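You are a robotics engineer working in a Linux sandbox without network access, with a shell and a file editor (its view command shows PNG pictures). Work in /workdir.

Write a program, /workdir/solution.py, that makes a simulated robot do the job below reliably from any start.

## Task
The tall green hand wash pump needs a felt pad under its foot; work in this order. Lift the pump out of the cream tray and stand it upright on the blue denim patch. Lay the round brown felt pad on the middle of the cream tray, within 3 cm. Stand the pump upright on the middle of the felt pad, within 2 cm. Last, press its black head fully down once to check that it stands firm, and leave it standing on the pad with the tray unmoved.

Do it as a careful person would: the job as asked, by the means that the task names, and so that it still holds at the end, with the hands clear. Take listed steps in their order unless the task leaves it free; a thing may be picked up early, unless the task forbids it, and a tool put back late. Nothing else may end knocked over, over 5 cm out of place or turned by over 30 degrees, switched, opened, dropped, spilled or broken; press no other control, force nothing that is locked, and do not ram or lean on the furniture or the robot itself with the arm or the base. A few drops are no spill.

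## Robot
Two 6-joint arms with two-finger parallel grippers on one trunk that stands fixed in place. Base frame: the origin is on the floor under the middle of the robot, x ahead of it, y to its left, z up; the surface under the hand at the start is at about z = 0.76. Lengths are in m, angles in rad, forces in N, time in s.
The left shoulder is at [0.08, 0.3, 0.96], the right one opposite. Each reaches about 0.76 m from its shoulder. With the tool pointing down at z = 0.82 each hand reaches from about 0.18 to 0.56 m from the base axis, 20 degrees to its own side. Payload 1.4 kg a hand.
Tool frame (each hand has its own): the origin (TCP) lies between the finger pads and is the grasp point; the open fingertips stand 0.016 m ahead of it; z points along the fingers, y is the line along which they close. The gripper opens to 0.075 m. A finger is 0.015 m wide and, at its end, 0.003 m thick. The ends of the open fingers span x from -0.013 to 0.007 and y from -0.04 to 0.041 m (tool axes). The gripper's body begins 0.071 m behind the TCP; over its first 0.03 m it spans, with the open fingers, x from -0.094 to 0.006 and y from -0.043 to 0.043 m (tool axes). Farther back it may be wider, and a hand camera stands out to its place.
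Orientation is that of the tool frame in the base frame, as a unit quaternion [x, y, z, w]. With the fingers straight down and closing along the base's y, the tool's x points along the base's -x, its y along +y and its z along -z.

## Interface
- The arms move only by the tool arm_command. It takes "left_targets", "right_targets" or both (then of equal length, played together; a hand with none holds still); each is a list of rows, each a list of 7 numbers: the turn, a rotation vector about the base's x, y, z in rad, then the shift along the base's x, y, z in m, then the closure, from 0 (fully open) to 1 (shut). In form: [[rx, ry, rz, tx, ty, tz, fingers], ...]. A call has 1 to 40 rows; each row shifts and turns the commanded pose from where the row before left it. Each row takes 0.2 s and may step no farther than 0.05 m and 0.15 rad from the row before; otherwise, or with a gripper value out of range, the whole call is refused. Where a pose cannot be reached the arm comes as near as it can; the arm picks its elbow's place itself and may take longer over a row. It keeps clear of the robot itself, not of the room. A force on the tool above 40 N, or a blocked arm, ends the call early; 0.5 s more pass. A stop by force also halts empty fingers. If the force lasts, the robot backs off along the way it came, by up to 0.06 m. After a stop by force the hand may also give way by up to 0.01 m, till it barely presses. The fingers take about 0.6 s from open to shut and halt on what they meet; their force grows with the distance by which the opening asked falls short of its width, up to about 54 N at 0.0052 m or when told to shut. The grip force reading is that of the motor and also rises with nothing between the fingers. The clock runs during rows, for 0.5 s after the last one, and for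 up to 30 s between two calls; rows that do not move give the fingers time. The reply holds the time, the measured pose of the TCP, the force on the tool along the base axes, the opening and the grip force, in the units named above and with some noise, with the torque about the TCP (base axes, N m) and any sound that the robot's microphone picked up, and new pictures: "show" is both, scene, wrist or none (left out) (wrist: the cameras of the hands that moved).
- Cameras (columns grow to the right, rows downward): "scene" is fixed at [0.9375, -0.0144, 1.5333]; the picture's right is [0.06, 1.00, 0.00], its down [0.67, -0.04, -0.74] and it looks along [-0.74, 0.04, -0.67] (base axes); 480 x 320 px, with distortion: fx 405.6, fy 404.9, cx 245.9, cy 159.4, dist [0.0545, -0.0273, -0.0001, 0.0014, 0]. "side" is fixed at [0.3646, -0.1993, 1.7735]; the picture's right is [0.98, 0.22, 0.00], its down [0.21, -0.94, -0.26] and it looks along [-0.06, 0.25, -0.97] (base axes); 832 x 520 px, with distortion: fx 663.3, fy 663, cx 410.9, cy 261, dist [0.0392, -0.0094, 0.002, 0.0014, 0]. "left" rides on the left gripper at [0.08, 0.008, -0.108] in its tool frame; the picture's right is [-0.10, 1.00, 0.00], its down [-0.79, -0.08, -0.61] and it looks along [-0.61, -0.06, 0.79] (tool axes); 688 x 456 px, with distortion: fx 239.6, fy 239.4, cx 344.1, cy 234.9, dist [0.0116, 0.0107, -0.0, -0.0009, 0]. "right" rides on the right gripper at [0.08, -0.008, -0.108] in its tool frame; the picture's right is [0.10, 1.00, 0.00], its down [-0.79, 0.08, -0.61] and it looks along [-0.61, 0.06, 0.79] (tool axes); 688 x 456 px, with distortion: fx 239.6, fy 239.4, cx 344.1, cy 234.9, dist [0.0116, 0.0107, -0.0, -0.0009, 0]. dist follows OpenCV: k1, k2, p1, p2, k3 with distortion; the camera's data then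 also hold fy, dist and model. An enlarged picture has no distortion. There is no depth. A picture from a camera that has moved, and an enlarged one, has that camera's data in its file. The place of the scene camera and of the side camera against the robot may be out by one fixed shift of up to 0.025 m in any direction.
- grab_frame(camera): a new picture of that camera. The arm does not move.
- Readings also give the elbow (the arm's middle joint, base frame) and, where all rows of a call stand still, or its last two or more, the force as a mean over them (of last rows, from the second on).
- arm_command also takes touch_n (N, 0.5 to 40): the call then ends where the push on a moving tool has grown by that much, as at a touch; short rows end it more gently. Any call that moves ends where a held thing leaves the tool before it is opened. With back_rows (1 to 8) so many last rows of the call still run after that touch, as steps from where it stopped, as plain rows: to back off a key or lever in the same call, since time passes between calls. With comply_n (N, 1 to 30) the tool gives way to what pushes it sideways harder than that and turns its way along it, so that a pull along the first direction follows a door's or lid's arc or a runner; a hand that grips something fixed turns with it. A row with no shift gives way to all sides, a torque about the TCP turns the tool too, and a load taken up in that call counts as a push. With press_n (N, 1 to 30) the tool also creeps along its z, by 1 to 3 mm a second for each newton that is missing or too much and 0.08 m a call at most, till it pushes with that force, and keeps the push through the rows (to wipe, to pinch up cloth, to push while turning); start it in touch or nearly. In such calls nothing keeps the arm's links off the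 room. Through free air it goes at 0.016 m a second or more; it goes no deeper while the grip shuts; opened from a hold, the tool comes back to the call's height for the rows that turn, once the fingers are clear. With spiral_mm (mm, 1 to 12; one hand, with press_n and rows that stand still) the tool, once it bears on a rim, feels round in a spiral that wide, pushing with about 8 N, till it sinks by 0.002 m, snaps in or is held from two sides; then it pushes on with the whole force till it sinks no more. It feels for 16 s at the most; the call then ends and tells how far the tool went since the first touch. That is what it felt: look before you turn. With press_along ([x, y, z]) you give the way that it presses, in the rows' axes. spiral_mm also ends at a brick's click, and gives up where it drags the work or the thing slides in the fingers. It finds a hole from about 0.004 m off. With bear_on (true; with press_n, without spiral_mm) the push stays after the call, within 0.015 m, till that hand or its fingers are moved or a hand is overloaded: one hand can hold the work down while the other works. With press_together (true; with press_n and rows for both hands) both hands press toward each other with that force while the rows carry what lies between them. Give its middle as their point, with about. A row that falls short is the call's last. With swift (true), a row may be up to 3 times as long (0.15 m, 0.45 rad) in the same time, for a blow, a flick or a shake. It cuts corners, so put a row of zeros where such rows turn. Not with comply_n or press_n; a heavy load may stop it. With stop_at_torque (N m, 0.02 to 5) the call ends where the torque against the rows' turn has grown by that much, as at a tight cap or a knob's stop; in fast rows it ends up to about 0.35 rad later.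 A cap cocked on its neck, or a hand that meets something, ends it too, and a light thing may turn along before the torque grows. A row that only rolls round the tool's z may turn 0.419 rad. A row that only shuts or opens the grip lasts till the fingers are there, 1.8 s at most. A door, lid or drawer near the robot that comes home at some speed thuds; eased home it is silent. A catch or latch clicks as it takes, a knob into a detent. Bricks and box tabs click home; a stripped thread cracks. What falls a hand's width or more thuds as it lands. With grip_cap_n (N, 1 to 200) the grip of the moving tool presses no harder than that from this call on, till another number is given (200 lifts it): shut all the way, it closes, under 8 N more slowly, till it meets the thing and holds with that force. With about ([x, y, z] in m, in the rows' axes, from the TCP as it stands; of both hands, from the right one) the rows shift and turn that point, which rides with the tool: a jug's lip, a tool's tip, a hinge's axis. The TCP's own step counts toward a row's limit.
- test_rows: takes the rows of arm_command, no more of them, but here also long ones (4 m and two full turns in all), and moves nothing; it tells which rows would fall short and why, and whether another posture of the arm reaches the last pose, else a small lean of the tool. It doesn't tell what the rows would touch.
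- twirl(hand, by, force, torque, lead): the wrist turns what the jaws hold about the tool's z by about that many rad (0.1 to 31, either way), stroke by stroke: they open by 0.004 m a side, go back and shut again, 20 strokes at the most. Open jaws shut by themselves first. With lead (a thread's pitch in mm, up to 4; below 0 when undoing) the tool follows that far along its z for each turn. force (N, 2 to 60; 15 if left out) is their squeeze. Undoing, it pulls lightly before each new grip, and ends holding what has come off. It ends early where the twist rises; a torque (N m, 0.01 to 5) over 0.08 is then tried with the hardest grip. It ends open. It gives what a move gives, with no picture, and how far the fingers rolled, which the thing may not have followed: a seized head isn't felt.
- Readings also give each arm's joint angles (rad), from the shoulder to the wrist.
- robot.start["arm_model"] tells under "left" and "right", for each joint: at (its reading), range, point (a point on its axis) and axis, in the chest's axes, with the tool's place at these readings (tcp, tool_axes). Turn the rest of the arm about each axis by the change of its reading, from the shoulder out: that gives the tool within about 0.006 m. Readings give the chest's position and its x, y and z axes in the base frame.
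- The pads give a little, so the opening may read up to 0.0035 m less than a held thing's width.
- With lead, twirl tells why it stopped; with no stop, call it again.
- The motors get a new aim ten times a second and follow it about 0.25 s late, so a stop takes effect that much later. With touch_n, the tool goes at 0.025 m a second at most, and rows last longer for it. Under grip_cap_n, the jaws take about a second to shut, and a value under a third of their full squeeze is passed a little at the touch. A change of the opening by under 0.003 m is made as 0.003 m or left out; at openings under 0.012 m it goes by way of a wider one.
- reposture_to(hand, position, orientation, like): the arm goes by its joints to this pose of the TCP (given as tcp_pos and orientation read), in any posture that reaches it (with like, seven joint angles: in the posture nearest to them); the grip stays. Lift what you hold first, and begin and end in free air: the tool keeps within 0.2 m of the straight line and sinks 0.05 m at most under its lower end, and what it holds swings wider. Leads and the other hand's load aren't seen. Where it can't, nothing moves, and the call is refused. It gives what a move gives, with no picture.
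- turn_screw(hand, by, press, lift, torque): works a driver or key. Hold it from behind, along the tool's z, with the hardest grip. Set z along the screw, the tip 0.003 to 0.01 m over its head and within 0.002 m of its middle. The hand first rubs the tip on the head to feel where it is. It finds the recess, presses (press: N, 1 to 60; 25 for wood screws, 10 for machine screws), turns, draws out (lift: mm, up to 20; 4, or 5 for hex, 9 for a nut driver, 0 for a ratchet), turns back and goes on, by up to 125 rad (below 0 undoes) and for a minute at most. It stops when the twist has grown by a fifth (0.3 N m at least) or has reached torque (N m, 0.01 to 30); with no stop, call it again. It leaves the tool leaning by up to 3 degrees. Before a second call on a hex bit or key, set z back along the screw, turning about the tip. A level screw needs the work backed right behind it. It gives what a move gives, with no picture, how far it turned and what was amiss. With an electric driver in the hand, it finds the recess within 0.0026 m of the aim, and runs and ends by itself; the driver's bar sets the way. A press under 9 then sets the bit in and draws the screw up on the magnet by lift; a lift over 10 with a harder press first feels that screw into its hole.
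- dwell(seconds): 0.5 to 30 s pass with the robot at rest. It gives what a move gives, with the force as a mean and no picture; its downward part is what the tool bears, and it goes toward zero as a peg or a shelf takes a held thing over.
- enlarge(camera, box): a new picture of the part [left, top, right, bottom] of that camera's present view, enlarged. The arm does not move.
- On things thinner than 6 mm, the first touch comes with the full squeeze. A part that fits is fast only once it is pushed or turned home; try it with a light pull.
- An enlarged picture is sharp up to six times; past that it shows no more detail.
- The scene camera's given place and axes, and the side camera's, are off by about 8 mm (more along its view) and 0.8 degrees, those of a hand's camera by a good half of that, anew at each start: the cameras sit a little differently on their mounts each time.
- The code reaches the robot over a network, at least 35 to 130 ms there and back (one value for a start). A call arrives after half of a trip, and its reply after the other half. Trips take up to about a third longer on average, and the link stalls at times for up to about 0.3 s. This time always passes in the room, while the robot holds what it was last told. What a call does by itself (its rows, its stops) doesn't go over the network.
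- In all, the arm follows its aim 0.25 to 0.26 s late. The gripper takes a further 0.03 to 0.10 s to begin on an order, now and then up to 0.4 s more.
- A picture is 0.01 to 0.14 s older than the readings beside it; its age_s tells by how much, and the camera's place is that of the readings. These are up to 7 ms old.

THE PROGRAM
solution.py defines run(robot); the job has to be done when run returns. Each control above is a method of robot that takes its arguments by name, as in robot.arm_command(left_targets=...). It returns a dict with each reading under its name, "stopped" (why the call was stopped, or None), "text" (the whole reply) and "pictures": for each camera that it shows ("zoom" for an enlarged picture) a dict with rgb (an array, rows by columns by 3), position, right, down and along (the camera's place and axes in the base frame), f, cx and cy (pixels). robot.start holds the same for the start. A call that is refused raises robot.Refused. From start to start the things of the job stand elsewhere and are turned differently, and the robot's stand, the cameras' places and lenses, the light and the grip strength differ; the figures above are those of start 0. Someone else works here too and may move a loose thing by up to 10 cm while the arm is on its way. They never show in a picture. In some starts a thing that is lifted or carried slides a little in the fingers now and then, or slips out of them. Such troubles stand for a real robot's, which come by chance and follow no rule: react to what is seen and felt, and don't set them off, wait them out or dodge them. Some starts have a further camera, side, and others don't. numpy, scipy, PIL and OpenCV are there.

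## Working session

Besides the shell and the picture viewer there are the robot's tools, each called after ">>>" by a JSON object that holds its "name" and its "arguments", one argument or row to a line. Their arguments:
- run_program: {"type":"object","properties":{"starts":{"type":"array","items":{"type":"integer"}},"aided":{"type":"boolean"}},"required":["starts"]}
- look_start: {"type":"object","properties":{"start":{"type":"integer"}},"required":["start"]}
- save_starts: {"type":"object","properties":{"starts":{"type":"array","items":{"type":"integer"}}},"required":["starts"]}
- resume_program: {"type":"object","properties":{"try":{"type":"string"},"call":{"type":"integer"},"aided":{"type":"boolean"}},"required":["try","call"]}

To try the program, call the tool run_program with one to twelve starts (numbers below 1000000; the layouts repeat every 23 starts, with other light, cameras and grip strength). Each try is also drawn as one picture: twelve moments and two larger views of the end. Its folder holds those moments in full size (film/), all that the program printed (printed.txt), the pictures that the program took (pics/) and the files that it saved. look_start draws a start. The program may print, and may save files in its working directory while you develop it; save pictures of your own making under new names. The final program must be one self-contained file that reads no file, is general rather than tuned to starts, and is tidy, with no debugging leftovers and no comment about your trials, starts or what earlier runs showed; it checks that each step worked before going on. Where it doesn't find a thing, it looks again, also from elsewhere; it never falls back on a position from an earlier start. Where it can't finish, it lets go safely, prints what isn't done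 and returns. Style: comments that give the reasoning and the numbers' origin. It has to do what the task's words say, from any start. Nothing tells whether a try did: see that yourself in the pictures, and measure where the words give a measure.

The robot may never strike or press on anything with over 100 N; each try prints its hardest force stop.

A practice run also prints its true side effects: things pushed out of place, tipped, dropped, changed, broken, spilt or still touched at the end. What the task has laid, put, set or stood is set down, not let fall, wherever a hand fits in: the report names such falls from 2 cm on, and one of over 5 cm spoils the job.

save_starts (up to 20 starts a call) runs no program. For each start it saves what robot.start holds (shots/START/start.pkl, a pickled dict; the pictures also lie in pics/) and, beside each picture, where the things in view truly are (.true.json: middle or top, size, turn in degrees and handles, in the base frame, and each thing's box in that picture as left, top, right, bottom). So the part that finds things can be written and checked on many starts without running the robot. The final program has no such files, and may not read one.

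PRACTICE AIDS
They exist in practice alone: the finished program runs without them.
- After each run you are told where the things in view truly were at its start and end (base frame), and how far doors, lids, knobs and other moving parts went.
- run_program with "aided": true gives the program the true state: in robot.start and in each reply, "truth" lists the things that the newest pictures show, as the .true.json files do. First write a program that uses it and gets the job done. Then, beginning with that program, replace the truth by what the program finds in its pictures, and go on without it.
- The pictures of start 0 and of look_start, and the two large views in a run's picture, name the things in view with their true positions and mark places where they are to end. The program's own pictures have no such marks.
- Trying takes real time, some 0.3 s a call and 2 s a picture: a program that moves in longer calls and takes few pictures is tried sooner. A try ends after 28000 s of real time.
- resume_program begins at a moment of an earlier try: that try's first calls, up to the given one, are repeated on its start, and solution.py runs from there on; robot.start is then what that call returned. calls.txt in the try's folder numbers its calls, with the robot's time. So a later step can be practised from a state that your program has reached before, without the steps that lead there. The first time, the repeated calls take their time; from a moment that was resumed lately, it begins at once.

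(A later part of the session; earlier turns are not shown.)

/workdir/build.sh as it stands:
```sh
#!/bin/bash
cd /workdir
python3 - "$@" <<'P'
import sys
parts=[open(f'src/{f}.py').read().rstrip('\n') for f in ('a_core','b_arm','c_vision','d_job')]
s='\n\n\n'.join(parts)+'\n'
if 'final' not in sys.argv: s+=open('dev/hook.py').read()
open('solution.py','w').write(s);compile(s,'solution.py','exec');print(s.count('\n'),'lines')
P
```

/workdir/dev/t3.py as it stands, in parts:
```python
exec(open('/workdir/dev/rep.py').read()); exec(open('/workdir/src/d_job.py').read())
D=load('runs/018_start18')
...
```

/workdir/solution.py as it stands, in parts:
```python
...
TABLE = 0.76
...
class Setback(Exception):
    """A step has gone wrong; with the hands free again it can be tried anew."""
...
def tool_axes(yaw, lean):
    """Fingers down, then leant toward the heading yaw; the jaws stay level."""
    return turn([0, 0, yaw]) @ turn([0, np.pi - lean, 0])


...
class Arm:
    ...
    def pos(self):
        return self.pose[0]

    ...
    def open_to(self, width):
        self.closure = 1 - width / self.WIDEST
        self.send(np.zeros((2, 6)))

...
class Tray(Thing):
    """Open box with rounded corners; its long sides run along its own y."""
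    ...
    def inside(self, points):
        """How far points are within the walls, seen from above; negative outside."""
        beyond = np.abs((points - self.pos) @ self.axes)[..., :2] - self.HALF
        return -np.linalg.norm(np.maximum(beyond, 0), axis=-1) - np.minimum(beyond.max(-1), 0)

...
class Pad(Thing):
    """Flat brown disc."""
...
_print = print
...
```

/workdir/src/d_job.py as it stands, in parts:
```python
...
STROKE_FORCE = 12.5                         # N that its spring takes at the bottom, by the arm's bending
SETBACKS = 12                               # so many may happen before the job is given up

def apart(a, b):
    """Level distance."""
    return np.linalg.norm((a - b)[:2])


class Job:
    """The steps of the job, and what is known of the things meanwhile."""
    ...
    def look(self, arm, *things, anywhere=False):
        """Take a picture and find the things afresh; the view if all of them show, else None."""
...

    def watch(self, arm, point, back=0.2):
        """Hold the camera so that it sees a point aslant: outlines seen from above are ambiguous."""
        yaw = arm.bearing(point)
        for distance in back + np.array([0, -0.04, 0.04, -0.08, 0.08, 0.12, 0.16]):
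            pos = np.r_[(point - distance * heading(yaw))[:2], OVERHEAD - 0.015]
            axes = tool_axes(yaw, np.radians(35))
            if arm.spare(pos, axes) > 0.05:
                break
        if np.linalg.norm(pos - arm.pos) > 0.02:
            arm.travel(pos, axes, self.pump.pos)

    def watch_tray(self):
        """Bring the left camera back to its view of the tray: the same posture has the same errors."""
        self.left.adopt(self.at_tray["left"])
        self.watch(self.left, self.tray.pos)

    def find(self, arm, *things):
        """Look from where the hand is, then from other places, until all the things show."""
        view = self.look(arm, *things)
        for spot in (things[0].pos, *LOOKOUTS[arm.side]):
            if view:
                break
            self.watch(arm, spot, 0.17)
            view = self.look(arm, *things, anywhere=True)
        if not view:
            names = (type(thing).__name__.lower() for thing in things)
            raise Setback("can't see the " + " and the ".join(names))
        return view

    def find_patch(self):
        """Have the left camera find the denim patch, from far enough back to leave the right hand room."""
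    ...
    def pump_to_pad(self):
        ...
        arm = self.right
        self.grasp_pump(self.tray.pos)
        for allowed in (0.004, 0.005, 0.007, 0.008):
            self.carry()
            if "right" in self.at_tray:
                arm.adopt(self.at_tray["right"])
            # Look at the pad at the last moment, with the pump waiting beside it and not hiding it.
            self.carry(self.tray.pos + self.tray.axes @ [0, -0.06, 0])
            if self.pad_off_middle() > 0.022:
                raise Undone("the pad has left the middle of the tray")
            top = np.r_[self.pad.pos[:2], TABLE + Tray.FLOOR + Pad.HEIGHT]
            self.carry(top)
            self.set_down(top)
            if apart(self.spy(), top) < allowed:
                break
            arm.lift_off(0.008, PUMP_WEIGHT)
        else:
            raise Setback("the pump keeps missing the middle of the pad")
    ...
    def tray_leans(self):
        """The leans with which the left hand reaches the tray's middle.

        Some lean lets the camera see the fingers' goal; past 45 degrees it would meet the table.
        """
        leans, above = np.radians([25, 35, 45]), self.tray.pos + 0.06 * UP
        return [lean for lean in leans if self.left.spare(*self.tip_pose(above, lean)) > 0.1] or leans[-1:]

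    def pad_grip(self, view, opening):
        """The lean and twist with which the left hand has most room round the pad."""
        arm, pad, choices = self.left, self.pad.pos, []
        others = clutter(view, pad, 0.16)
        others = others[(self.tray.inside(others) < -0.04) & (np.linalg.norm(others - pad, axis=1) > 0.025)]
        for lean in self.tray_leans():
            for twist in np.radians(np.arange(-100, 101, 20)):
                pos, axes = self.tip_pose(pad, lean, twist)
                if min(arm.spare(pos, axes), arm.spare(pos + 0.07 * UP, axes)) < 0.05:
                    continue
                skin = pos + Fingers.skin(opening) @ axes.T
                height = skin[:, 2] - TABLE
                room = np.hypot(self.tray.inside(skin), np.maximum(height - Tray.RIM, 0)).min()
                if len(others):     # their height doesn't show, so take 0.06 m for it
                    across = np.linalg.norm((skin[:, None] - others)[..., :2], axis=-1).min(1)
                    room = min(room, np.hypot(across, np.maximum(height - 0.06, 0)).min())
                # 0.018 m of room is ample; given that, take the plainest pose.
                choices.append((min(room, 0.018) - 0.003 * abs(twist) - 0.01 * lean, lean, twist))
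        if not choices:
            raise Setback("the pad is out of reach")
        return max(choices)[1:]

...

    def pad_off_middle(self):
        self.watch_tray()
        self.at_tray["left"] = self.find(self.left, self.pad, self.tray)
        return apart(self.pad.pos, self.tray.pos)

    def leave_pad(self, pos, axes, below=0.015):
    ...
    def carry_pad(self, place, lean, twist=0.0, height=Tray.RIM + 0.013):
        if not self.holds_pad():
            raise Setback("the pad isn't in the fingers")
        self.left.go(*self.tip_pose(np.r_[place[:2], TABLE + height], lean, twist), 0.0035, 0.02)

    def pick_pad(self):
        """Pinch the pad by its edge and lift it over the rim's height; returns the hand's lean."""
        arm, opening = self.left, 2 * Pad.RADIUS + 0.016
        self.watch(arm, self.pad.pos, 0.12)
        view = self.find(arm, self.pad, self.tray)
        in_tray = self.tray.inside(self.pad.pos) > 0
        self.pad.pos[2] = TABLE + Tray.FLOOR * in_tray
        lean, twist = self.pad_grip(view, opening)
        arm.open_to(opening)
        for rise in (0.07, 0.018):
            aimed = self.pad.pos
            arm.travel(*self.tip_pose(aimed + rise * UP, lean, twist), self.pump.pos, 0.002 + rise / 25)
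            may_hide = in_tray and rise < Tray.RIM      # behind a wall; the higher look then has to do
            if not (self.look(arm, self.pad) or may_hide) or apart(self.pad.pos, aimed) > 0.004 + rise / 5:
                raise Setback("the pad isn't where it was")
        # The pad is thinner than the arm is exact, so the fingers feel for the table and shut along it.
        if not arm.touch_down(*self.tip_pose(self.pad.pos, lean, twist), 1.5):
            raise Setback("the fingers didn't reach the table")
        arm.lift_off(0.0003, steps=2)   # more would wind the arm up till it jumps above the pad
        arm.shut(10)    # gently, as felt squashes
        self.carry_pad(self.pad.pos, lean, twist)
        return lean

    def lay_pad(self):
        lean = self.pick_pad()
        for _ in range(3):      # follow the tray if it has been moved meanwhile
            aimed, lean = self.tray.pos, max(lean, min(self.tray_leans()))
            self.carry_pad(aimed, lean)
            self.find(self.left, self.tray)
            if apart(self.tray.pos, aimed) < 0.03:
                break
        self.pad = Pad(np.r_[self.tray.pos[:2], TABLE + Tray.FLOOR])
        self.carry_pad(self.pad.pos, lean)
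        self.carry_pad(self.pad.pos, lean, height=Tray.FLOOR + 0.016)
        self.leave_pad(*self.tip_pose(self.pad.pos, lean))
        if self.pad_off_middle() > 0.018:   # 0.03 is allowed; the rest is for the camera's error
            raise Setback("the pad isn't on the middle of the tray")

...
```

>>> {"name": "run_program", "arguments": {
  "starts": [17,3,9,13],
  "aided": true
}}

```text
start 17: the program ran to its end; ended at 314 s after 276 calls; force stops 0; side effects: none; picture: runs/025_start17/film.png
truly, at the start (base frame, m): hand wash pump middle [0.435, 0.05, 0.84], turned 90.0 degrees; denim patch middle [0.432, -0.218, 0.763], its own corners [[0.519, -0.27, 0.763], [0.505, -0.153, 0.765], [0.348, -0.168, 0.763], [0.362, -0.285, 0.763]], 100% lying open; felt pad middle [0.381, 0.285, 0.762], turned 72.0 degrees; guest tray middle [0.435, 0.05, 0.777], turned 90.0 degrees; hand wash pump head middle [0.442, 0.05, 0.939], slid to -0.0 (shut 0.0, open 0.013); red wool cake middle [0.406, 0.4, 0.79], turned -90.0 degrees; sewing machine sew key middle [0.586, -0.398, 0.925], slid to -0.0 (shut 0.0, open 0.002); sewing machine foot lifter middle [0.626, -0.353, 0.943], turned to 40.0 degrees (shut 0.0, open 40.0); sewing machine presser foot middle [0.628, -0.398, 0.852], slid to 0.016 (shut 0.0, open 0.016); wool winder crank middle [0.479, 0.56, 0.829], turned to 0.0 degrees (shut 0.0, open 180.0); wool winder spindle middle [0.536, 0.56, 0.873], turned to 0.0 degrees (shut 0.0, open 90.0); white bobbin middle [0.686, -0.22, 0.766], turned 90.0 degrees; blue thread spool middle [0.666, -0.14, 0.781], turned 90.0 degrees; sewing machine middle [0.626, -0.53, 0.899], turned -90.0 degrees; brass thimble middle [0.626, -0.06,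 0.771], turned 90.0 degrees; button press ram middle [0.701, 0.129, 0.937], slid to 0.0 (shut 0.0, open 0.076)
truly, at the end (base frame, m): hand wash pump middle [0.432, 0.052, 0.844], turned 123.0 degrees; denim patch middle [0.432, -0.218, 0.763], its own corners [[0.519, -0.27, 0.763], [0.505, -0.153, 0.765], [0.348, -0.168, 0.763], [0.362, -0.285, 0.763]], 100% lying open; felt pad middle [0.431, 0.053, 0.766], turned 37.0 degrees; guest tray middle [0.434, 0.048, 0.777], turned 90.0 degrees; hand wash pump head middle [0.438, 0.056, 0.943], slid to -0.0 (shut 0.0, open 0.013); red wool cake middle [0.406, 0.4, 0.79], turned -90.0 degrees; button press lever middle [0.629, 0.098, 1.082], turned to 0.0 degrees (shut 0.0, open 66.0); brass thimble middle [0.626, -0.06, 0.771], turned 90.0 degrees; blue thread spool middle [0.666, -0.14, 0.781], turned 90.0 degrees; sewing machine foot lifter middle [0.626, -0.353, 0.943], turned to 40.0 degrees (shut 0.0, open 40.0); button press ram middle [0.701, 0.129, 0.937], slid to 0.0 (shut 0.0, open 0.076); sewing machine sew key middle [0.586, -0.398, 0.925], slid to -0.0 (shut 0.0, open 0.002)
truly, parts that move: hand wash pump head slides from 0 (shut) to 13 (open) mm: -0 at the start, -0 to 13 on the way, -0 at the end; sewing machine sew key slides from 0 (shut) to 2 (open) mm: -0 at the start, -0 to -0 on the way, -0 at the end; sewing machine foot lifter turns from 0 (shut) to 40 (open) degrees: 40 at the start, 40 to 40 on the way, 40 at the end; sewing machine presser foot slides from 0 (shut) to 16 (open) mm: 16 at the start, 16 to 16 on the way, 16 at the end; wool winder crank turns from 0 (shut) to 180 (open) degrees: 0 at the start, 0 to 0 on the way, 0 at the end; wool winder spindle turns from 0 (shut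) to 90 (open) degrees: 0 at the start, 0 to 0 on the way, 0 at the end; button press ram slides from 0 (shut) to 76 (open) mm: 0 at the start, 0 to 0 on the way, 0 at the end; button press lever turns from 0 (shut) to 66 (open) degrees: 0 at the start, 0 to 0 on the way, 0 at the end
OFF (0.04, 0.07)
Setback: the right arm was stopped: stopped in row 7 (right hand): the held thing left the tool; the commanded pose is now the measured one.
Setback: the pad has left the middle of the tray.
Setback: the left arm was stopped: stopped in row 8 (left hand): the held thing left the tool; the commanded pose is now the measured one.
Finished.
calls 276 pics 76 time 313.7

start 3: the program ran to its end; ended at 296 s after 243 calls; force stops 0; side effects: none; picture: runs/025_start3/film.png
truly, at the start (base frame, m): hand wash pump middle [0.435, 0.05, 0.84], turned 90.0 degrees; denim patch middle [0.432, -0.218, 0.763], its own corners [[0.519, -0.27, 0.763], [0.505, -0.153, 0.765], [0.348, -0.168, 0.763], [0.362, -0.285, 0.763]], 100% lying open; felt pad middle [0.461, 0.237, 0.762], turned -60.0 degrees; guest tray middle [0.435, 0.05, 0.777], turned 90.0 degrees; hand wash pump head middle [0.442, 0.05, 0.939], slid to -0.0 (shut 0.0, open 0.013); red wool cake middle [0.406, 0.4, 0.79], turned -90.0 degrees; sewing machine sew key middle [0.586, -0.398, 0.925], slid to -0.0 (shut 0.0, open 0.002); sewing machine foot lifter middle [0.626, -0.353, 0.943], turned to 40.0 degrees (shut 0.0, open 40.0); wool winder crank middle [0.479, 0.56, 0.829], turned to 0.0 degrees (shut 0.0, open 180.0); wool winder spindle middle [0.536, 0.56, 0.873], turned to 0.0 degrees (shut 0.0, open 90.0); white bobbin middle [0.686, -0.22, 0.766], turned 90.0 degrees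; blue thread spool middle [0.666, -0.14, 0.781], turned 90.0 degrees; sewing machine middle [0.626, -0.53, 0.899], turned -90.0 degrees; button press ram middle [0.701, 0.129, 0.937], slid to 0.0 (shut 0.0, open 0.076); brass thimble middle [0.626, -0.06, 0.771], turned 90.0 degrees; bare steel bobbin middle [0.736, -0.26, 0.766], turned 90.0 degrees
truly, at the end (base frame, m): hand wash pump middle [0.435, 0.054, 0.844], turned 90.0 degrees; denim patch middle [0.432, -0.218, 0.763], its own corners [[0.519, -0.27, 0.763], [0.505, -0.153, 0.765], [0.348, -0.168, 0.763], [0.362, -0.285, 0.763]], 100% lying open; felt pad middle [0.436, 0.052, 0.766], turned -126.0 degrees; guest tray middle [0.436, 0.05, 0.777], turned 90.0 degrees; hand wash pump head middle [0.442, 0.054, 0.943], slid to -0.0 (shut 0.0, open 0.013); red wool cake middle [0.406, 0.4, 0.79], turned -90.0 degrees; button press lever middle [0.629, 0.098, 1.082], turned to 0.0 degrees (shut 0.0, open 66.0); brass thimble middle [0.626, -0.06, 0.771], turned 90.0 degrees; blue thread spool middle [0.666, -0.14, 0.781], turned 90.0 degrees; button press ram middle [0.701, 0.129, 0.937], slid to 0.0 (shut 0.0, open 0.076); sewing machine foot lifter middle [0.626, -0.353, 0.943], turned to 40.0 degrees (shut 0.0, open 40.0); sewing machine sew key middle [0.586, -0.398, 0.925], slid to -0.0 (shut 0.0, open 0.002)
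truly, parts that move: hand wash pump head slides from 0 (shut) to 13 (open) mm: -0 at the start, -0 to 13 on the way, -0 at the end; sewing machine sew key slides from 0 (shut) to 2 (open) mm: -0 at the start, -0 to -0 on the way, -0 at the end; sewing machine foot lifter turns from 0 (shut) to 40 (open) degrees: 40 at the start, 40 to 40 on the way, 40 at the end; wool winder crank turns from 0 (shut) to 180 (open) degrees: 0 at the start, 0 to 0 on the way, 0 at the end; wool winder spindle turns from 0 (shut) to 90 (open) degrees: 0 at the start, 0 to 0 on the way, 0 at the end; button press ram slides from 0 (shut) to 76 (open) mm: 0 at the start, 0 to 0 on the way, 0 at the end; button press lever turns from 0 (shut) to 66 (open) degrees: 0 at the start, 0 to 0 on the way, 0 at the end; sewing machine switch turns from -7 (shut) to 7 (open) degrees: -7 at the start, -7 to -7 on the way, -7 at the end
OFF (-0.035, -0.075)
Setback: the pad has left the middle of the tray.
Finished.
calls 243 pics 73 time 295.6

start 9: the program ran to its end; ended at 314 s after 258 calls; force stops 0; side effects: none; picture: runs/025_start9/film.png
truly, at the start (base frame, m): hand wash pump middle [0.485, 0.05, 0.84], turned 90.0 degrees; denim patch middle [0.482, -0.218, 0.763], its own corners [[0.569, -0.27, 0.763], [0.555, -0.153, 0.765], [0.398, -0.168, 0.763], [0.412, -0.285, 0.763]], 100% lying open; felt pad middle [0.561, 0.25, 0.762], turned 0.0 degrees; guest tray middle [0.485, 0.05, 0.777], turned 90.0 degrees; hand wash pump head middle [0.492, 0.05, 0.939], slid to -0.0 (shut 0.0, open 0.013); red wool cake middle [0.456, 0.4, 0.79], turned -90.0 degrees; sewing machine sew key middle [0.636, -0.398, 0.925], slid to -0.0 (shut 0.0, open 0.002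); sewing machine foot lifter middle [0.676, -0.353, 0.943], turned to 40.0 degrees (shut 0.0, open 40.0); wool winder crank middle [0.529, 0.56, 0.829], turned to 0.0 degrees (shut 0.0, open 180.0); sewing machine presser foot middle [0.678, -0.398, 0.852], slid to 0.016 (shut 0.0, open 0.016); wool winder spindle middle [0.586, 0.56, 0.873], turned to 0.0 degrees (shut 0.0, open 90.0); white bobbin middle [0.736, -0.22, 0.766], turned 90.0 degrees; blue thread spool middle [0.716, -0.14, 0.781], turned 90.0 degrees; sewing machine middle [0.676, -0.53, 0.899], turned -90.0 degrees; brass thimble middle [0.676, -0.06, 0.771], turned 90.0 degrees; button press ram middle [0.751, 0.129, 0.937], slid to 0.0 (shut 0.0, open 0.076)
truly, at the end (base frame, m): hand wash pump middle [0.489, 0.05, 0.844], turned 90.0 degrees; denim patch middle [0.482, -0.218, 0.763], its own corners [[0.569, -0.27, 0.763], [0.555, -0.153, 0.765], [0.398, -0.168, 0.763], [0.412, -0.285, 0.763]], 100% lying open; felt pad middle [0.491, 0.05, 0.766], turned 18.0 degrees; guest tray middle [0.486, 0.05, 0.777], turned 90.0 degrees; hand wash pump head middle [0.495, 0.05, 0.943], slid to -0.0 (shut 0.0, open 0.013); red wool cake middle [0.456, 0.4, 0.79], turned -90.0 degrees; button press lever middle [0.679, 0.098, 1.082], turned to 0.0 degrees (shut 0.0, open 66.0); brass thimble middle [0.676, -0.06, 0.771], turned 90.0 degrees; blue thread spool middle [0.716, -0.14, 0.781], turned 90.0 degrees; button press ram middle [0.751, 0.129, 0.937], slid to 0.0 (shut 0.0, open 0.076); sewing machine foot lifter middle [0.676, -0.353, 0.943], turned to 40.0 degrees (shut 0.0, open 40.0); sewing machine sew key middle [0.636, -0.398, 0.925], slid to -0.0 (shut 0.0, open 0.002)
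truly, parts that move: hand wash pump head slides from 0 (shut) to 13 (open) mm: -0 at the start, -0 to 13 on the way, -0 at the end; sewing machine sew key slides from 0 (shut) to 2 (open) mm: -0 at the start, -0 to -0 on the way, -0 at the end; sewing machine foot lifter turns from 0 (shut) to 40 (open) degrees: 40 at the start, 40 to 40 on the way, 40 at the end; wool winder crank turns from 0 (shut) to 180 (open) degrees: 0 at the start, 0 to 0 on the way, 0 at the end; sewing machine presser foot slides from 0 (shut) to 16 (open) mm: 16 at the start, 16 to 16 on the way, 16 at the end; wool winder spindle turns from 0 (shut) to 90 (open) degrees: 0 at the start, 0 to 0 on the way, 0 at the end; button press ram slides from 0 (shut) to 76 (open) mm: 0 at the start, 0 to 0 on the way, 0 at the end; button press lever turns from 0 (shut) to 66 (open) degrees: 0 at the start, 0 to 0 on the way, 0 at the end
OFF (0, -0.09)
Setback: the pad has left the middle of the tray.
Finished.
calls 258 pics 67 time 313.4

start 13: the program ran to its end; ended at 859 s after 717 calls; force stops 0; side effects: felt pad was let fall 3 cm into its place; picture: runs/025_start13/film.png
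truly, at the start (base frame, m): hand wash pump middle [0.435, 0.0, 0.84], turned 90.0 degrees; denim patch middle [0.432, -0.268, 0.763], its own corners [[0.519, -0.32, 0.763], [0.505, -0.203, 0.765], [0.348, -0.218, 0.763], [0.362, -0.335, 0.763]], 100% lying open; felt pad middle [0.36, 0.152, 0.762], turned 84.0 degrees; guest tray middle [0.435, 0.0, 0.777], turned 90.0 degrees; hand wash pump head middle [0.442, 0.0, 0.939], slid to -0.0 (shut 0.0, open 0.013); red wool cake middle [0.406, 0.35, 0.79], turned -90.0 degrees; wool winder crank middle [0.479, 0.51, 0.829], turned to 0.0 degrees (shut 0.0, open 180.0); sewing machine sew key middle [0.586, -0.448, 0.925], slid to -0.0 (shut 0.0, open 0.002); wool winder spindle middle [0.536, 0.51, 0.873], turned to 0.0 degrees (shut 0.0, open 90.0); sewing machine foot lifter middle [0.626, -0.403, 0.943], turned to 40.0 degrees (shut 0.0, open 40.0); sewing machine needle bar middle [0.614, -0.448, 0.88], slid to 0.0003 (shut 0.0, open 0.015); sewing machine presser foot middle [0.628, -0.448, 0.852], slid to 0.016 (shut 0.0, open 0.016); blue thread spool middle [0.666, -0.19, 0.781], turned 90.0 degrees; white bobbin middle [0.686, -0.27, 0.766], turned 90.0 degrees; brass thimble middle [0.626, -0.11, 0.771], turned 90.0 degrees; bare steel bobbin middle [0.736, -0.31, 0.766], turned 90.0 degrees
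truly, at the end (base frame, m): hand wash pump middle [0.429, -0.271, 0.84], turned 59.0 degrees; denim patch middle [0.432, -0.268, 0.763], its own corners [[0.519, -0.32, 0.763], [0.505, -0.203, 0.765], [0.348, -0.218, 0.763], [0.362, -0.335, 0.763]], 100% lying open; felt pad middle [0.385, 0.001, 0.766], turned 117.0 degrees; guest tray middle [0.435, 0.0, 0.777], turned 90.0 degrees; hand wash pump head middle [0.435, -0.275, 0.939], slid to -0.0 (shut 0.0, open 0.013); button press lever middle [0.629, 0.048, 1.082], turned to 0.0 degrees (shut 0.0, open 66.0); sewing machine sew key middle [0.586, -0.448, 0.925], slid to -0.0 (shut 0.0, open 0.002); sewing machine foot lifter middle [0.626, -0.403, 0.943], turned to 40.0 degrees (shut 0.0, open 40.0); sewing machine needle bar middle [0.614, -0.448, 0.88], slid to 0.0003 (shut 0.0, open 0.015); sewing machine presser foot middle [0.628, -0.448, 0.852], slid to 0.016 (shut 0.0, open 0.016); brass thimble middle [0.626, -0.11, 0.771], turned 90.0 degrees; button press ram middle [0.701, 0.079, 0.937], slid to 0.0 (shut 0.0, open 0.076); blue thread spool middle [0.666, -0.19, 0.781], turned 90.0 degrees; white bobbin middle [0.686, -0.27, 0.766], turned 90.0 degrees; red wool cake middle [0.406, 0.35, 0.79], turned -90.0 degrees; bare steel bobbin middle [0.736, -0.31, 0.766], turned 90.0 degrees
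truly, parts that move: hand wash pump head slides from 0 (shut) to 13 (open) mm: -0 at the start, -0 to -0 on the way, -0 at the end; wool winder crank turns from 0 (shut) to 180 (open) degrees: 0 at the start, 0 to 0 on the way, 0 at the end; sewing machine sew key slides from 0 (shut) to 2 (open) mm: -0 at the start, -0 to -0 on the way, -0 at the end; wool winder spindle turns from 0 (shut) to 90 (open) degrees: 0 at the start, 0 to 0 on the way, 0 at the end; sewing machine foot lifter turns from 0 (shut) to 40 (open) degrees: 40 at the start, 40 to 40 on the way, 40 at the end; sewing machine needle bar slides from 0 (shut) to 15 (open) mm: 0.3 at the start, 0.3 to 0.3 on the way, 0.3 at the end; sewing machine presser foot slides from 0 (shut) to 16 (open) mm: 16 at the start, 16 to 16 on the way, 16 at the end; button press lever turns from 0 (shut) to 66 (open) degrees: 0 at the start, 0 to 0 on the way, 0 at the end
OFF (-0.04, 0.0)
Setback: can't see the pad and the tray.
Setback: can't see the pad and the tray.
Setback: can't see the pad and the tray.
Setback: can't see the pad and the tray.
Setback: can't see the pad and the tray.
Setback: can't see the pad and the tray.
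Setback: can't see the pad and the tray.
Setback: can't see the pad and the tray.
Setback: can't see the pad and the tray.
Setback: can't see the pad and the tray.
Setback: can't see the pad and the tray.
Setback: can't see the pad and the tray.
Setback: can't see the pad and the tray.
Not done: stand the pump on the middle of the pad; press the pump's head fully down; leave the pump on the pad with the tray unmoved.
calls 717 pics 215 time 858.9
```

```bash
cd /workdir && for f in runs/0*/trace.txt; do grep -n -B4 "held thing left" $f | grep -v "^--" | grep -E "mv|grip|held thing|==" | cut -c1-150 | sed "s|^|${f:5:14} |" ; done | tail -90
```

```text
011_start8/tra 245-== carry
011_start8/tra 246:   !! STOPPED stopped in row 8 (right hand): the held thing left the tool; the commanded pose is now the measured one
011_start8/tra 247:   >> Setback: the right arm was stopped: stopped in row 8 (right hand): the held thing left the tool; the commanded pose is now the measured one
011_start8/tra 277-== carry
011_start8/tra 278:   !! STOPPED stopped in row 8 (right hand): the held thing left the tool; the commanded pose is now the measured one
011_start8/tra 279:   >> Setback: the right arm was stopped: stopped in row 8 (right hand): the held thing left the tool; the commanded pose is now the measured one
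015_start8/tra 161-97 r grip 1.00 w 46.0 40.3 at [ 491.3 -160.   869. ]
015_start8/tra 164-== carry
015_start8/tra 165:   !! STOPPED stopped in row 6 (right hand): the held thing left the tool; the commanded pose is now the measured one
015_start8/tra 166:   >> Setback: the right arm was stopped: stopped in row 6 (right hand): the held thing left the tool; the commanded pose is now the measured one
015_start8/tra 191-114 r grip 1.00 w 46.0 36.5 at [ 487.9 -161.5  868.1]
015_start8/tra 194-== carry
015_start8/tra 195:   !! STOPPED stopped in row 6 (right hand): the held thing left the tool; the commanded pose is now the measured one
015_start8/tra 196:   >> Setback: the right arm was stopped: stopped in row 6 (right hand): the held thing left the tool; the commanded pose is now the measured one
016_start22/tr 158-95 r grip 1.00 w 45.5 35.5 at [ 475.8 -259.2  868.4]
016_start22/tr 161-== carry
016_start22/tr 162:   !! STOPPED stopped in row 9 (right hand): the held thing left the tool; the commanded pose is now the measured one
016_start22/tr 163:   >> Setback: the right arm was stopped: stopped in row 9 (right hand): the held thing left the tool; the commanded pose is now the measured one
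019_start1002/ 45-== carry
019_start1002/ 46:   !! STOPPED stopped in row 9 (right hand): the held thing left the tool; the commanded pose is now the measured one
019_start1002/ 47:   >> Setback: the right arm was stopped: stopped in row 9 (right hand): the held thing left the tool; the commanded pose is now the measured one.
020_start2001/ 43-== carry
020_start2001/ 44:   !! STOPPED stopped in row 9 (right hand): the held thing left the tool; the commanded pose is now the measured one
020_start2001/ 45:   >> Setback: the right arm was stopped: stopped in row 9 (right hand): the held thing left the tool; the commanded pose is now the measured one.
020_start2001/ 140-80 l mv [0. 0. 1.] at [437.  269.7 782.3] err [-0.  -0.5 -0.6] [-0. -0. -0.] F [-0.9  0.1  1.8] w 44.1
020_start2001/ 141-81 l grip 1.00 w 25.8 11.8 at [437.4 271.6 782.1]
020_start2001/ 142-82 l mv [ 0.6 -1.1 40.6] at [437.7 270.6 818.1] err [-0.3  0.1 -4.7] [ 0.1  0.7 -0.2] F [-0.5  0.  -2.1] w 25.8
020_start2001/ 143-83 l mv [ 0.3 -0.1  4.7] at [438.5 270.3 823.8] err [ 0.5 -0.2  1. ] [-0.2 -0.1  0.2] F [ 3.1 -0.5 -1.6] w 25.8
020_start2001/ 144:   !! STOPPED stopped in row 6 (left hand): the held thing left the tool; the commanded pose is now the measured one
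020_start2001/ 145:   >> Setback: the left arm was stopped: stopped in row 6 (left hand): the held thing left the tool; the commanded pose is now the measured one.
020_start2002/ 169-100 r grip 1.00 w 45.4 35.9 at [ 521.8 -229.4  869.8]
020_start2002/ 172-== carry
020_start2002/ 173:   !! STOPPED stopped in row 7 (right hand): the held thing left the tool; the commanded pose is now the measured one
020_start2002/ 174:   >> Setback: the right arm was stopped: stopped in row 7 (right hand): the held thing left the tool; the commanded pose is now the measured one.
020_start2002/ 202-119 r grip 1.00 w 45.5 35.8 at [ 512.6 -229.9  869.2]
020_start2002/ 205-== carry
020_start2002/ 206:   !! STOPPED stopped in row 9 (right hand): the held thing left the tool; the commanded pose is now the measured one
020_start2002/ 207:   >> Setback: the right arm was stopped: stopped in row 9 (right hand): the held thing left the tool; the commanded pose is now the measured one.
020_start2008/ 45-== carry
020_start2008/ 46:   !! STOPPED stopped in row 8 (right hand): the held thing left the tool; the commanded pose is now the measured one
020_start2008/ 47:   >> Setback: the right arm was stopped: stopped in row 8 (right hand): the held thing left the tool; the commanded pose is now the measured one.
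020_start2008/ 82-== carry
020_start2008/ 83:   !! STOPPED stopped in row 9 (right hand): the held thing left the tool; the commanded pose is now the measured one
020_start2008/ 84:   >> Setback: the right arm was stopped: stopped in row 9 (right hand): the held thing left the tool; the commanded pose is now the measured one.
021_start2011/ 44-== carry
021_start2011/ 45:   !! STOPPED stopped in row 8 (right hand): the held thing left the tool; the commanded pose is now the measured one
021_start2011/ 46:   >> Setback: the right arm was stopped: stopped in row 8 (right hand): the held thing left the tool; the commanded pose is now the measured one.
021_start2011/ 185-111 r grip 1.00 w 45.2 32.0 at [ 522.8 -161.8  867.2]
021_start2011/ 188-== carry
021_start2011/ 189:   !! STOPPED stopped in row 9 (right hand): the held thing left the tool; the commanded pose is now the measured one
021_start2011/ 190:   >> Setback: the right arm was stopped: stopped in row 9 (right hand): the held thing left the tool; the commanded pose is now the measured one.
021_start2014/ 303-179 r grip 1.00 w 45.4 32.7 at [ 413.2 -273.1  867.6]
021_start2014/ 306-== carry
021_start2014/ 307:   !! STOPPED stopped in row 7 (right hand): the held thing left the tool; the commanded pose is now the measured one
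021_start2014/ 308:   >> Setback: the right arm was stopped: stopped in row 7 (right hand): the held thing left the tool; the commanded pose is now the measured one.
021_start2015/ 146-89 r grip 1.00 w 45.8 32.6 at [ 477.4 -225.7  868.2]
021_start2015/ 149-== carry
021_start2015/ 150:   !! STOPPED stopped in row 7 (right hand): the held thing left the tool; the commanded pose is now the measured one
021_start2015/ 151:   >> Setback: the right arm was stopped: stopped in row 7 (right hand): the held thing left the tool; the commanded pose is now the measured one.
021_start2015/ 179-108 r grip 1.00 w 45.5 32.2 at [ 471.  -230.   867.8]
021_start2015/ 182-== carry
021_start2015/ 183:   !! STOPPED stopped in row 7 (right hand): the held thing left the tool; the commanded pose is now the measured one
021_start2015/ 184:   >> Setback: the right arm was stopped: stopped in row 7 (right hand): the held thing left the tool; the commanded pose is now the measured one.
022_start2010/ 163-98 r grip 1.00 w 45.9 34.2 at [ 475.5 -225.8  866.9]
022_start2010/ 166-== carry
022_start2010/ 167:   !! STOPPED stopped in row 8 (right hand): the held thing left the tool; the commanded pose is now the measured one
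022_start2010/ 168:   >> Setback: the right arm was stopped: stopped in row 8 (right hand): the held thing left the tool; the commanded pose is now the measured one.
022_start2014/ 161-96 r grip 1.00 w 45.6 33.4 at [ 411.3 -273.1  868.2]
022_start2014/ 164-== carry
022_start2014/ 165:   !! STOPPED stopped in row 9 (right hand): the held thing left the tool; the commanded pose is now the measured one
022_start2014/ 166:   >> Setback: the right arm was stopped: stopped in row 9 (right hand): the held thing left the tool; the commanded pose is now the measured one.
023_start2014/ 167-97 r grip 1.00 w 45.4 33.1 at [ 413.  -276.   870.5]
023_start2014/ 170-== carry
023_start2014/ 171:   !! STOPPED stopped in row 7 (right hand): the held thing left the tool; the commanded pose is now the measured one
023_start2014/ 172:   >> Setback: the right arm was stopped: stopped in row 7 (right hand): the held thing left the tool; the commanded pose is now the measured one.
025_start17/tr 138-79 r grip 1.00 w 46.0 36.3 at [ 408.2 -213.6  865.8]
025_start17/tr 141-== carry
025_start17/tr 142:   !! STOPPED stopped in row 7 (right hand): the held thing left the tool; the commanded pose is now the measured one
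025_start17/tr 143:   >> Setback: the right arm was stopped: stopped in row 7 (right hand): the held thing left the tool; the commanded pose is now the measured one.
025_start17/tr 252-146 l mv [ 0.1  0.2 38. ] at [471.5 118.7 817.2] err [-1.7  2.1 -5.5] [0.2 0.7 0.1] F [ 0.3  0.  -2.4] w 26.9
025_start17/tr 253-147 l mv [ 1.7 -2.1  5.5] at [472.8 115.6 822.9] err [-0.5 -1.   0.1] [-0.2  0.2 -0.1] F [-0.7  1.  -3.5] w 26.9
025_start17/tr 254-== tray_leans
025_start17/tr 255-== carry_pad
025_start17/tr 256:   !! STOPPED stopped in row 8 (left hand): the held thing left the tool; the commanded pose is now the measured one
025_start17/tr 257:   >> Setback: the left arm was stopped: stopped in row 8 (left hand): the held thing left the tool; the commanded pose is now the measured one.
```

```bash
cd /workdir && grep -H "held thing left" runs/*/printed.txt | sed 's/the commanded.*//' | cut -c1-170; ls runs | wc -l
```

```text
runs/011_start8/printed.txt:Setback: the right arm was stopped: stopped in row 8 (right hand): the held thing left the tool; 
runs/011_start8/printed.txt:Setback: the right arm was stopped: stopped in row 8 (right hand): the held thing left the tool; 
runs/015_start8/printed.txt:Setback: the right arm was stopped: stopped in row 6 (right hand): the held thing left the tool; 
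runs/015_start8/printed.txt:Setback: the right arm was stopped: stopped in row 6 (right hand): the held thing left the tool; 
runs/016_start22/printed.txt:Setback: the right arm was stopped: stopped in row 9 (right hand): the held thing left the tool; 
runs/019_start1002/printed.txt:Setback: the right arm was stopped: stopped in row 9 (right hand): the held thing left the tool; 
runs/020_start2001/printed.txt:Setback: the right arm was stopped: stopped in row 9 (right hand): the held thing left the tool; 
runs/020_start2001/printed.txt:Setback: the left arm was stopped: stopped in row 6 (left hand): the held thing left the tool; 
runs/020_start2002/printed.txt:Setback: the right arm was stopped: stopped in row 7 (right hand): the held thing left the tool; 
runs/020_start2002/printed.txt:Setback: the right arm was stopped: stopped in row 9 (right hand): the held thing left the tool; 
runs/020_start2008/printed.txt:Setback: the right arm was stopped: stopped in row 8 (right hand): the held thing left the tool; 
runs/020_start2008/printed.txt:Setback: the right arm was stopped: stopped in row 9 (right hand): the held thing left the tool; 
runs/021_start2011/printed.txt:Setback: the right arm was stopped: stopped in row 8 (right hand): the held thing left the tool; 
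runs/021_start2011/printed.txt:Setback: the right arm was stopped: stopped in row 9 (right hand): the held thing left the tool; 
runs/021_start2014/printed.txt:Setback: the right arm was stopped: stopped in row 7 (right hand): the held thing left the tool; 
runs/021_start2015/printed.txt:Setback: the right arm was stopped: stopped in row 7 (right hand): the held thing left the tool; 
runs/021_start2015/printed.txt:Setback: the right arm was stopped: stopped in row 7 (right hand): the held thing left the tool; 
runs/022_start2010/printed.txt:Setback: the right arm was stopped: stopped in row 8 (right hand): the held thing left the tool; 
runs/022_start2014/printed.txt:Setback: the right arm was stopped: stopped in row 9 (right hand): the held thing left the tool; 
runs/023_start2014/printed.txt:Setback: the right arm was stopped: stopped in row 7 (right hand): the held thing left the tool; 
runs/025_start17/printed.txt:Setback: the right arm was stopped: stopped in row 7 (right hand): the held thing left the tool; 
runs/025_start17/printed.txt:Setback: the left arm was stopped: stopped in row 8 (left hand): the held thing left the tool; 
78
```

```bash
cd /workdir && python3 - <<'P'
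p='src/d_job.py';s=open(p).read()
def rep(old,new):
    global s
    assert s.count(old)==1,(s.count(old),old); s=s.replace(old,new)
rep('''    def watch(self, arm, point, back=0.2):
''','''    def watch(self, arm, point, back=0.2, lean=np.radians(35)):
''')
rep('''            axes = tool_axes(yaw, np.radians(35))
''','''            axes = tool_axes(yaw, lean)
''')
rep('''    def find(self, arm, *things):
        """Look from where the hand is, then from other places, until all the things show."""
''','''    def look_around(self, arm, *things):
        """Look from where the hand is, then from other places, until all the things show."""
''')
rep('''            view = self.look(arm, *things, anywhere=True)
        if not view:
''','''            view = self.look(arm, *things, anywhere=True)
        return view

    def find(self, arm, *things):
        view = self.look_around(arm, *things)
        if not view:
''')
rep('''            if self.pad_off_middle() > 0.022:
''','''            if not self.pad_near_middle(0.022):
''')
rep('''    def pad_off_middle(self):
        self.watch_tray()
        self.at_tray["left"] = self.find(self.left, self.pad, self.tray)
        return apart(self.pad.pos, self.tray.pos)
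''','''    def pad_near_middle(self, within):
        self.watch_tray()
        view = self.look_around(self.left, self.pad, self.tray)
        if not view or apart(self.pad.pos, self.tray.pos) > within:
            return False
        self.at_tray["left"] = view
        return True
''')
rep('''        if self.pad_off_middle() > 0.018:   # 0.03 is allowed; the rest is for the camera's error
''','''        if not self.pad_near_middle(0.018):     # 0.03 is allowed; the rest is for the camera's error
''')
rep('''        view = self.find(arm, self.pad, self.tray)
        in_tray''','''        view = self.look_around(arm, self.pad, self.tray)
        if not view:    # only a steep look shows a pad that lies close behind a wall of the tray
            self.watch(arm, self.tray.pos, 0.02, STEEP)
            view = self.find(arm, self.pad, self.tray)
        in_tray''')
rep('''            may_hide = in_tray and rise < Tray.RIM      # behind a wall; the higher look then has to do
            if not (self.look(arm, self.pad) or may_hide) or apart(self.pad.pos, aimed) > 0.004 + rise / 5:
''','''            # In the tray a wall may hide it from here; the look before then has to do.
            if not (self.look(arm, self.pad) or in_tray) or apart(self.pad.pos, aimed) > 0.004 + rise / 5:
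''')
rep('''        for lean in self.tray_leans():
''','''        for lean in (STEEP, *self.tray_leans()) if self.tray.inside(pad) > 0 else self.tray_leans():
''')
rep('''min(room, 0.018) - 0.003 * abs(twist) - 0.01 * lean, lean, twist))''','''min(room, 0.018) - 0.003 * abs(twist) - 0.01 * abs(lean - 0.4), lean, twist))''')
rep('''SETBACKS = 12 ''','''STEEP = np.radians(8)                       # at this lean the fingers fit between a tray wall and the pad's middle
SETBACKS = 12 ''')
open(p,'w').write(s)
P
cat > dev/t_offpad.py <<'P'

_lay = Job.lay_pad; _cnt = [0]
def _lay2(self):
    _cnt[0] += 1
    if _cnt[0] > 1: return _lay(self)
    lean = self.pick_pad()
    offs = OFFS
    off = offs[np.random.default_rng().integers(len(offs))]; _print('OFF', off)
    self.carry_pad(self.tray.pos, lean); self.find(self.left, self.tray)
    place = np.r_[self.tray.pos[:2] + off, TABLE + Tray.FLOOR]
    self.carry_pad(place, lean); self.left.open_to(0.036); self.left.open_to(0.075)
    self.watch_tray(); self.pad = Pad(np.r_[self.tray.pos[:2], TABLE + Tray.FLOOR])
    if not self.pad_near_middle(0.018): raise Setback("off")
Job.lay_pad = _lay2
P
./build.sh && cat dev/t_offpad.py >> solution.py && echo "OFFS=[(-0.042,0),(-0.04,0.08),(-0.04,0.04)]" >> solution.py
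```

```text
1301 lines
```

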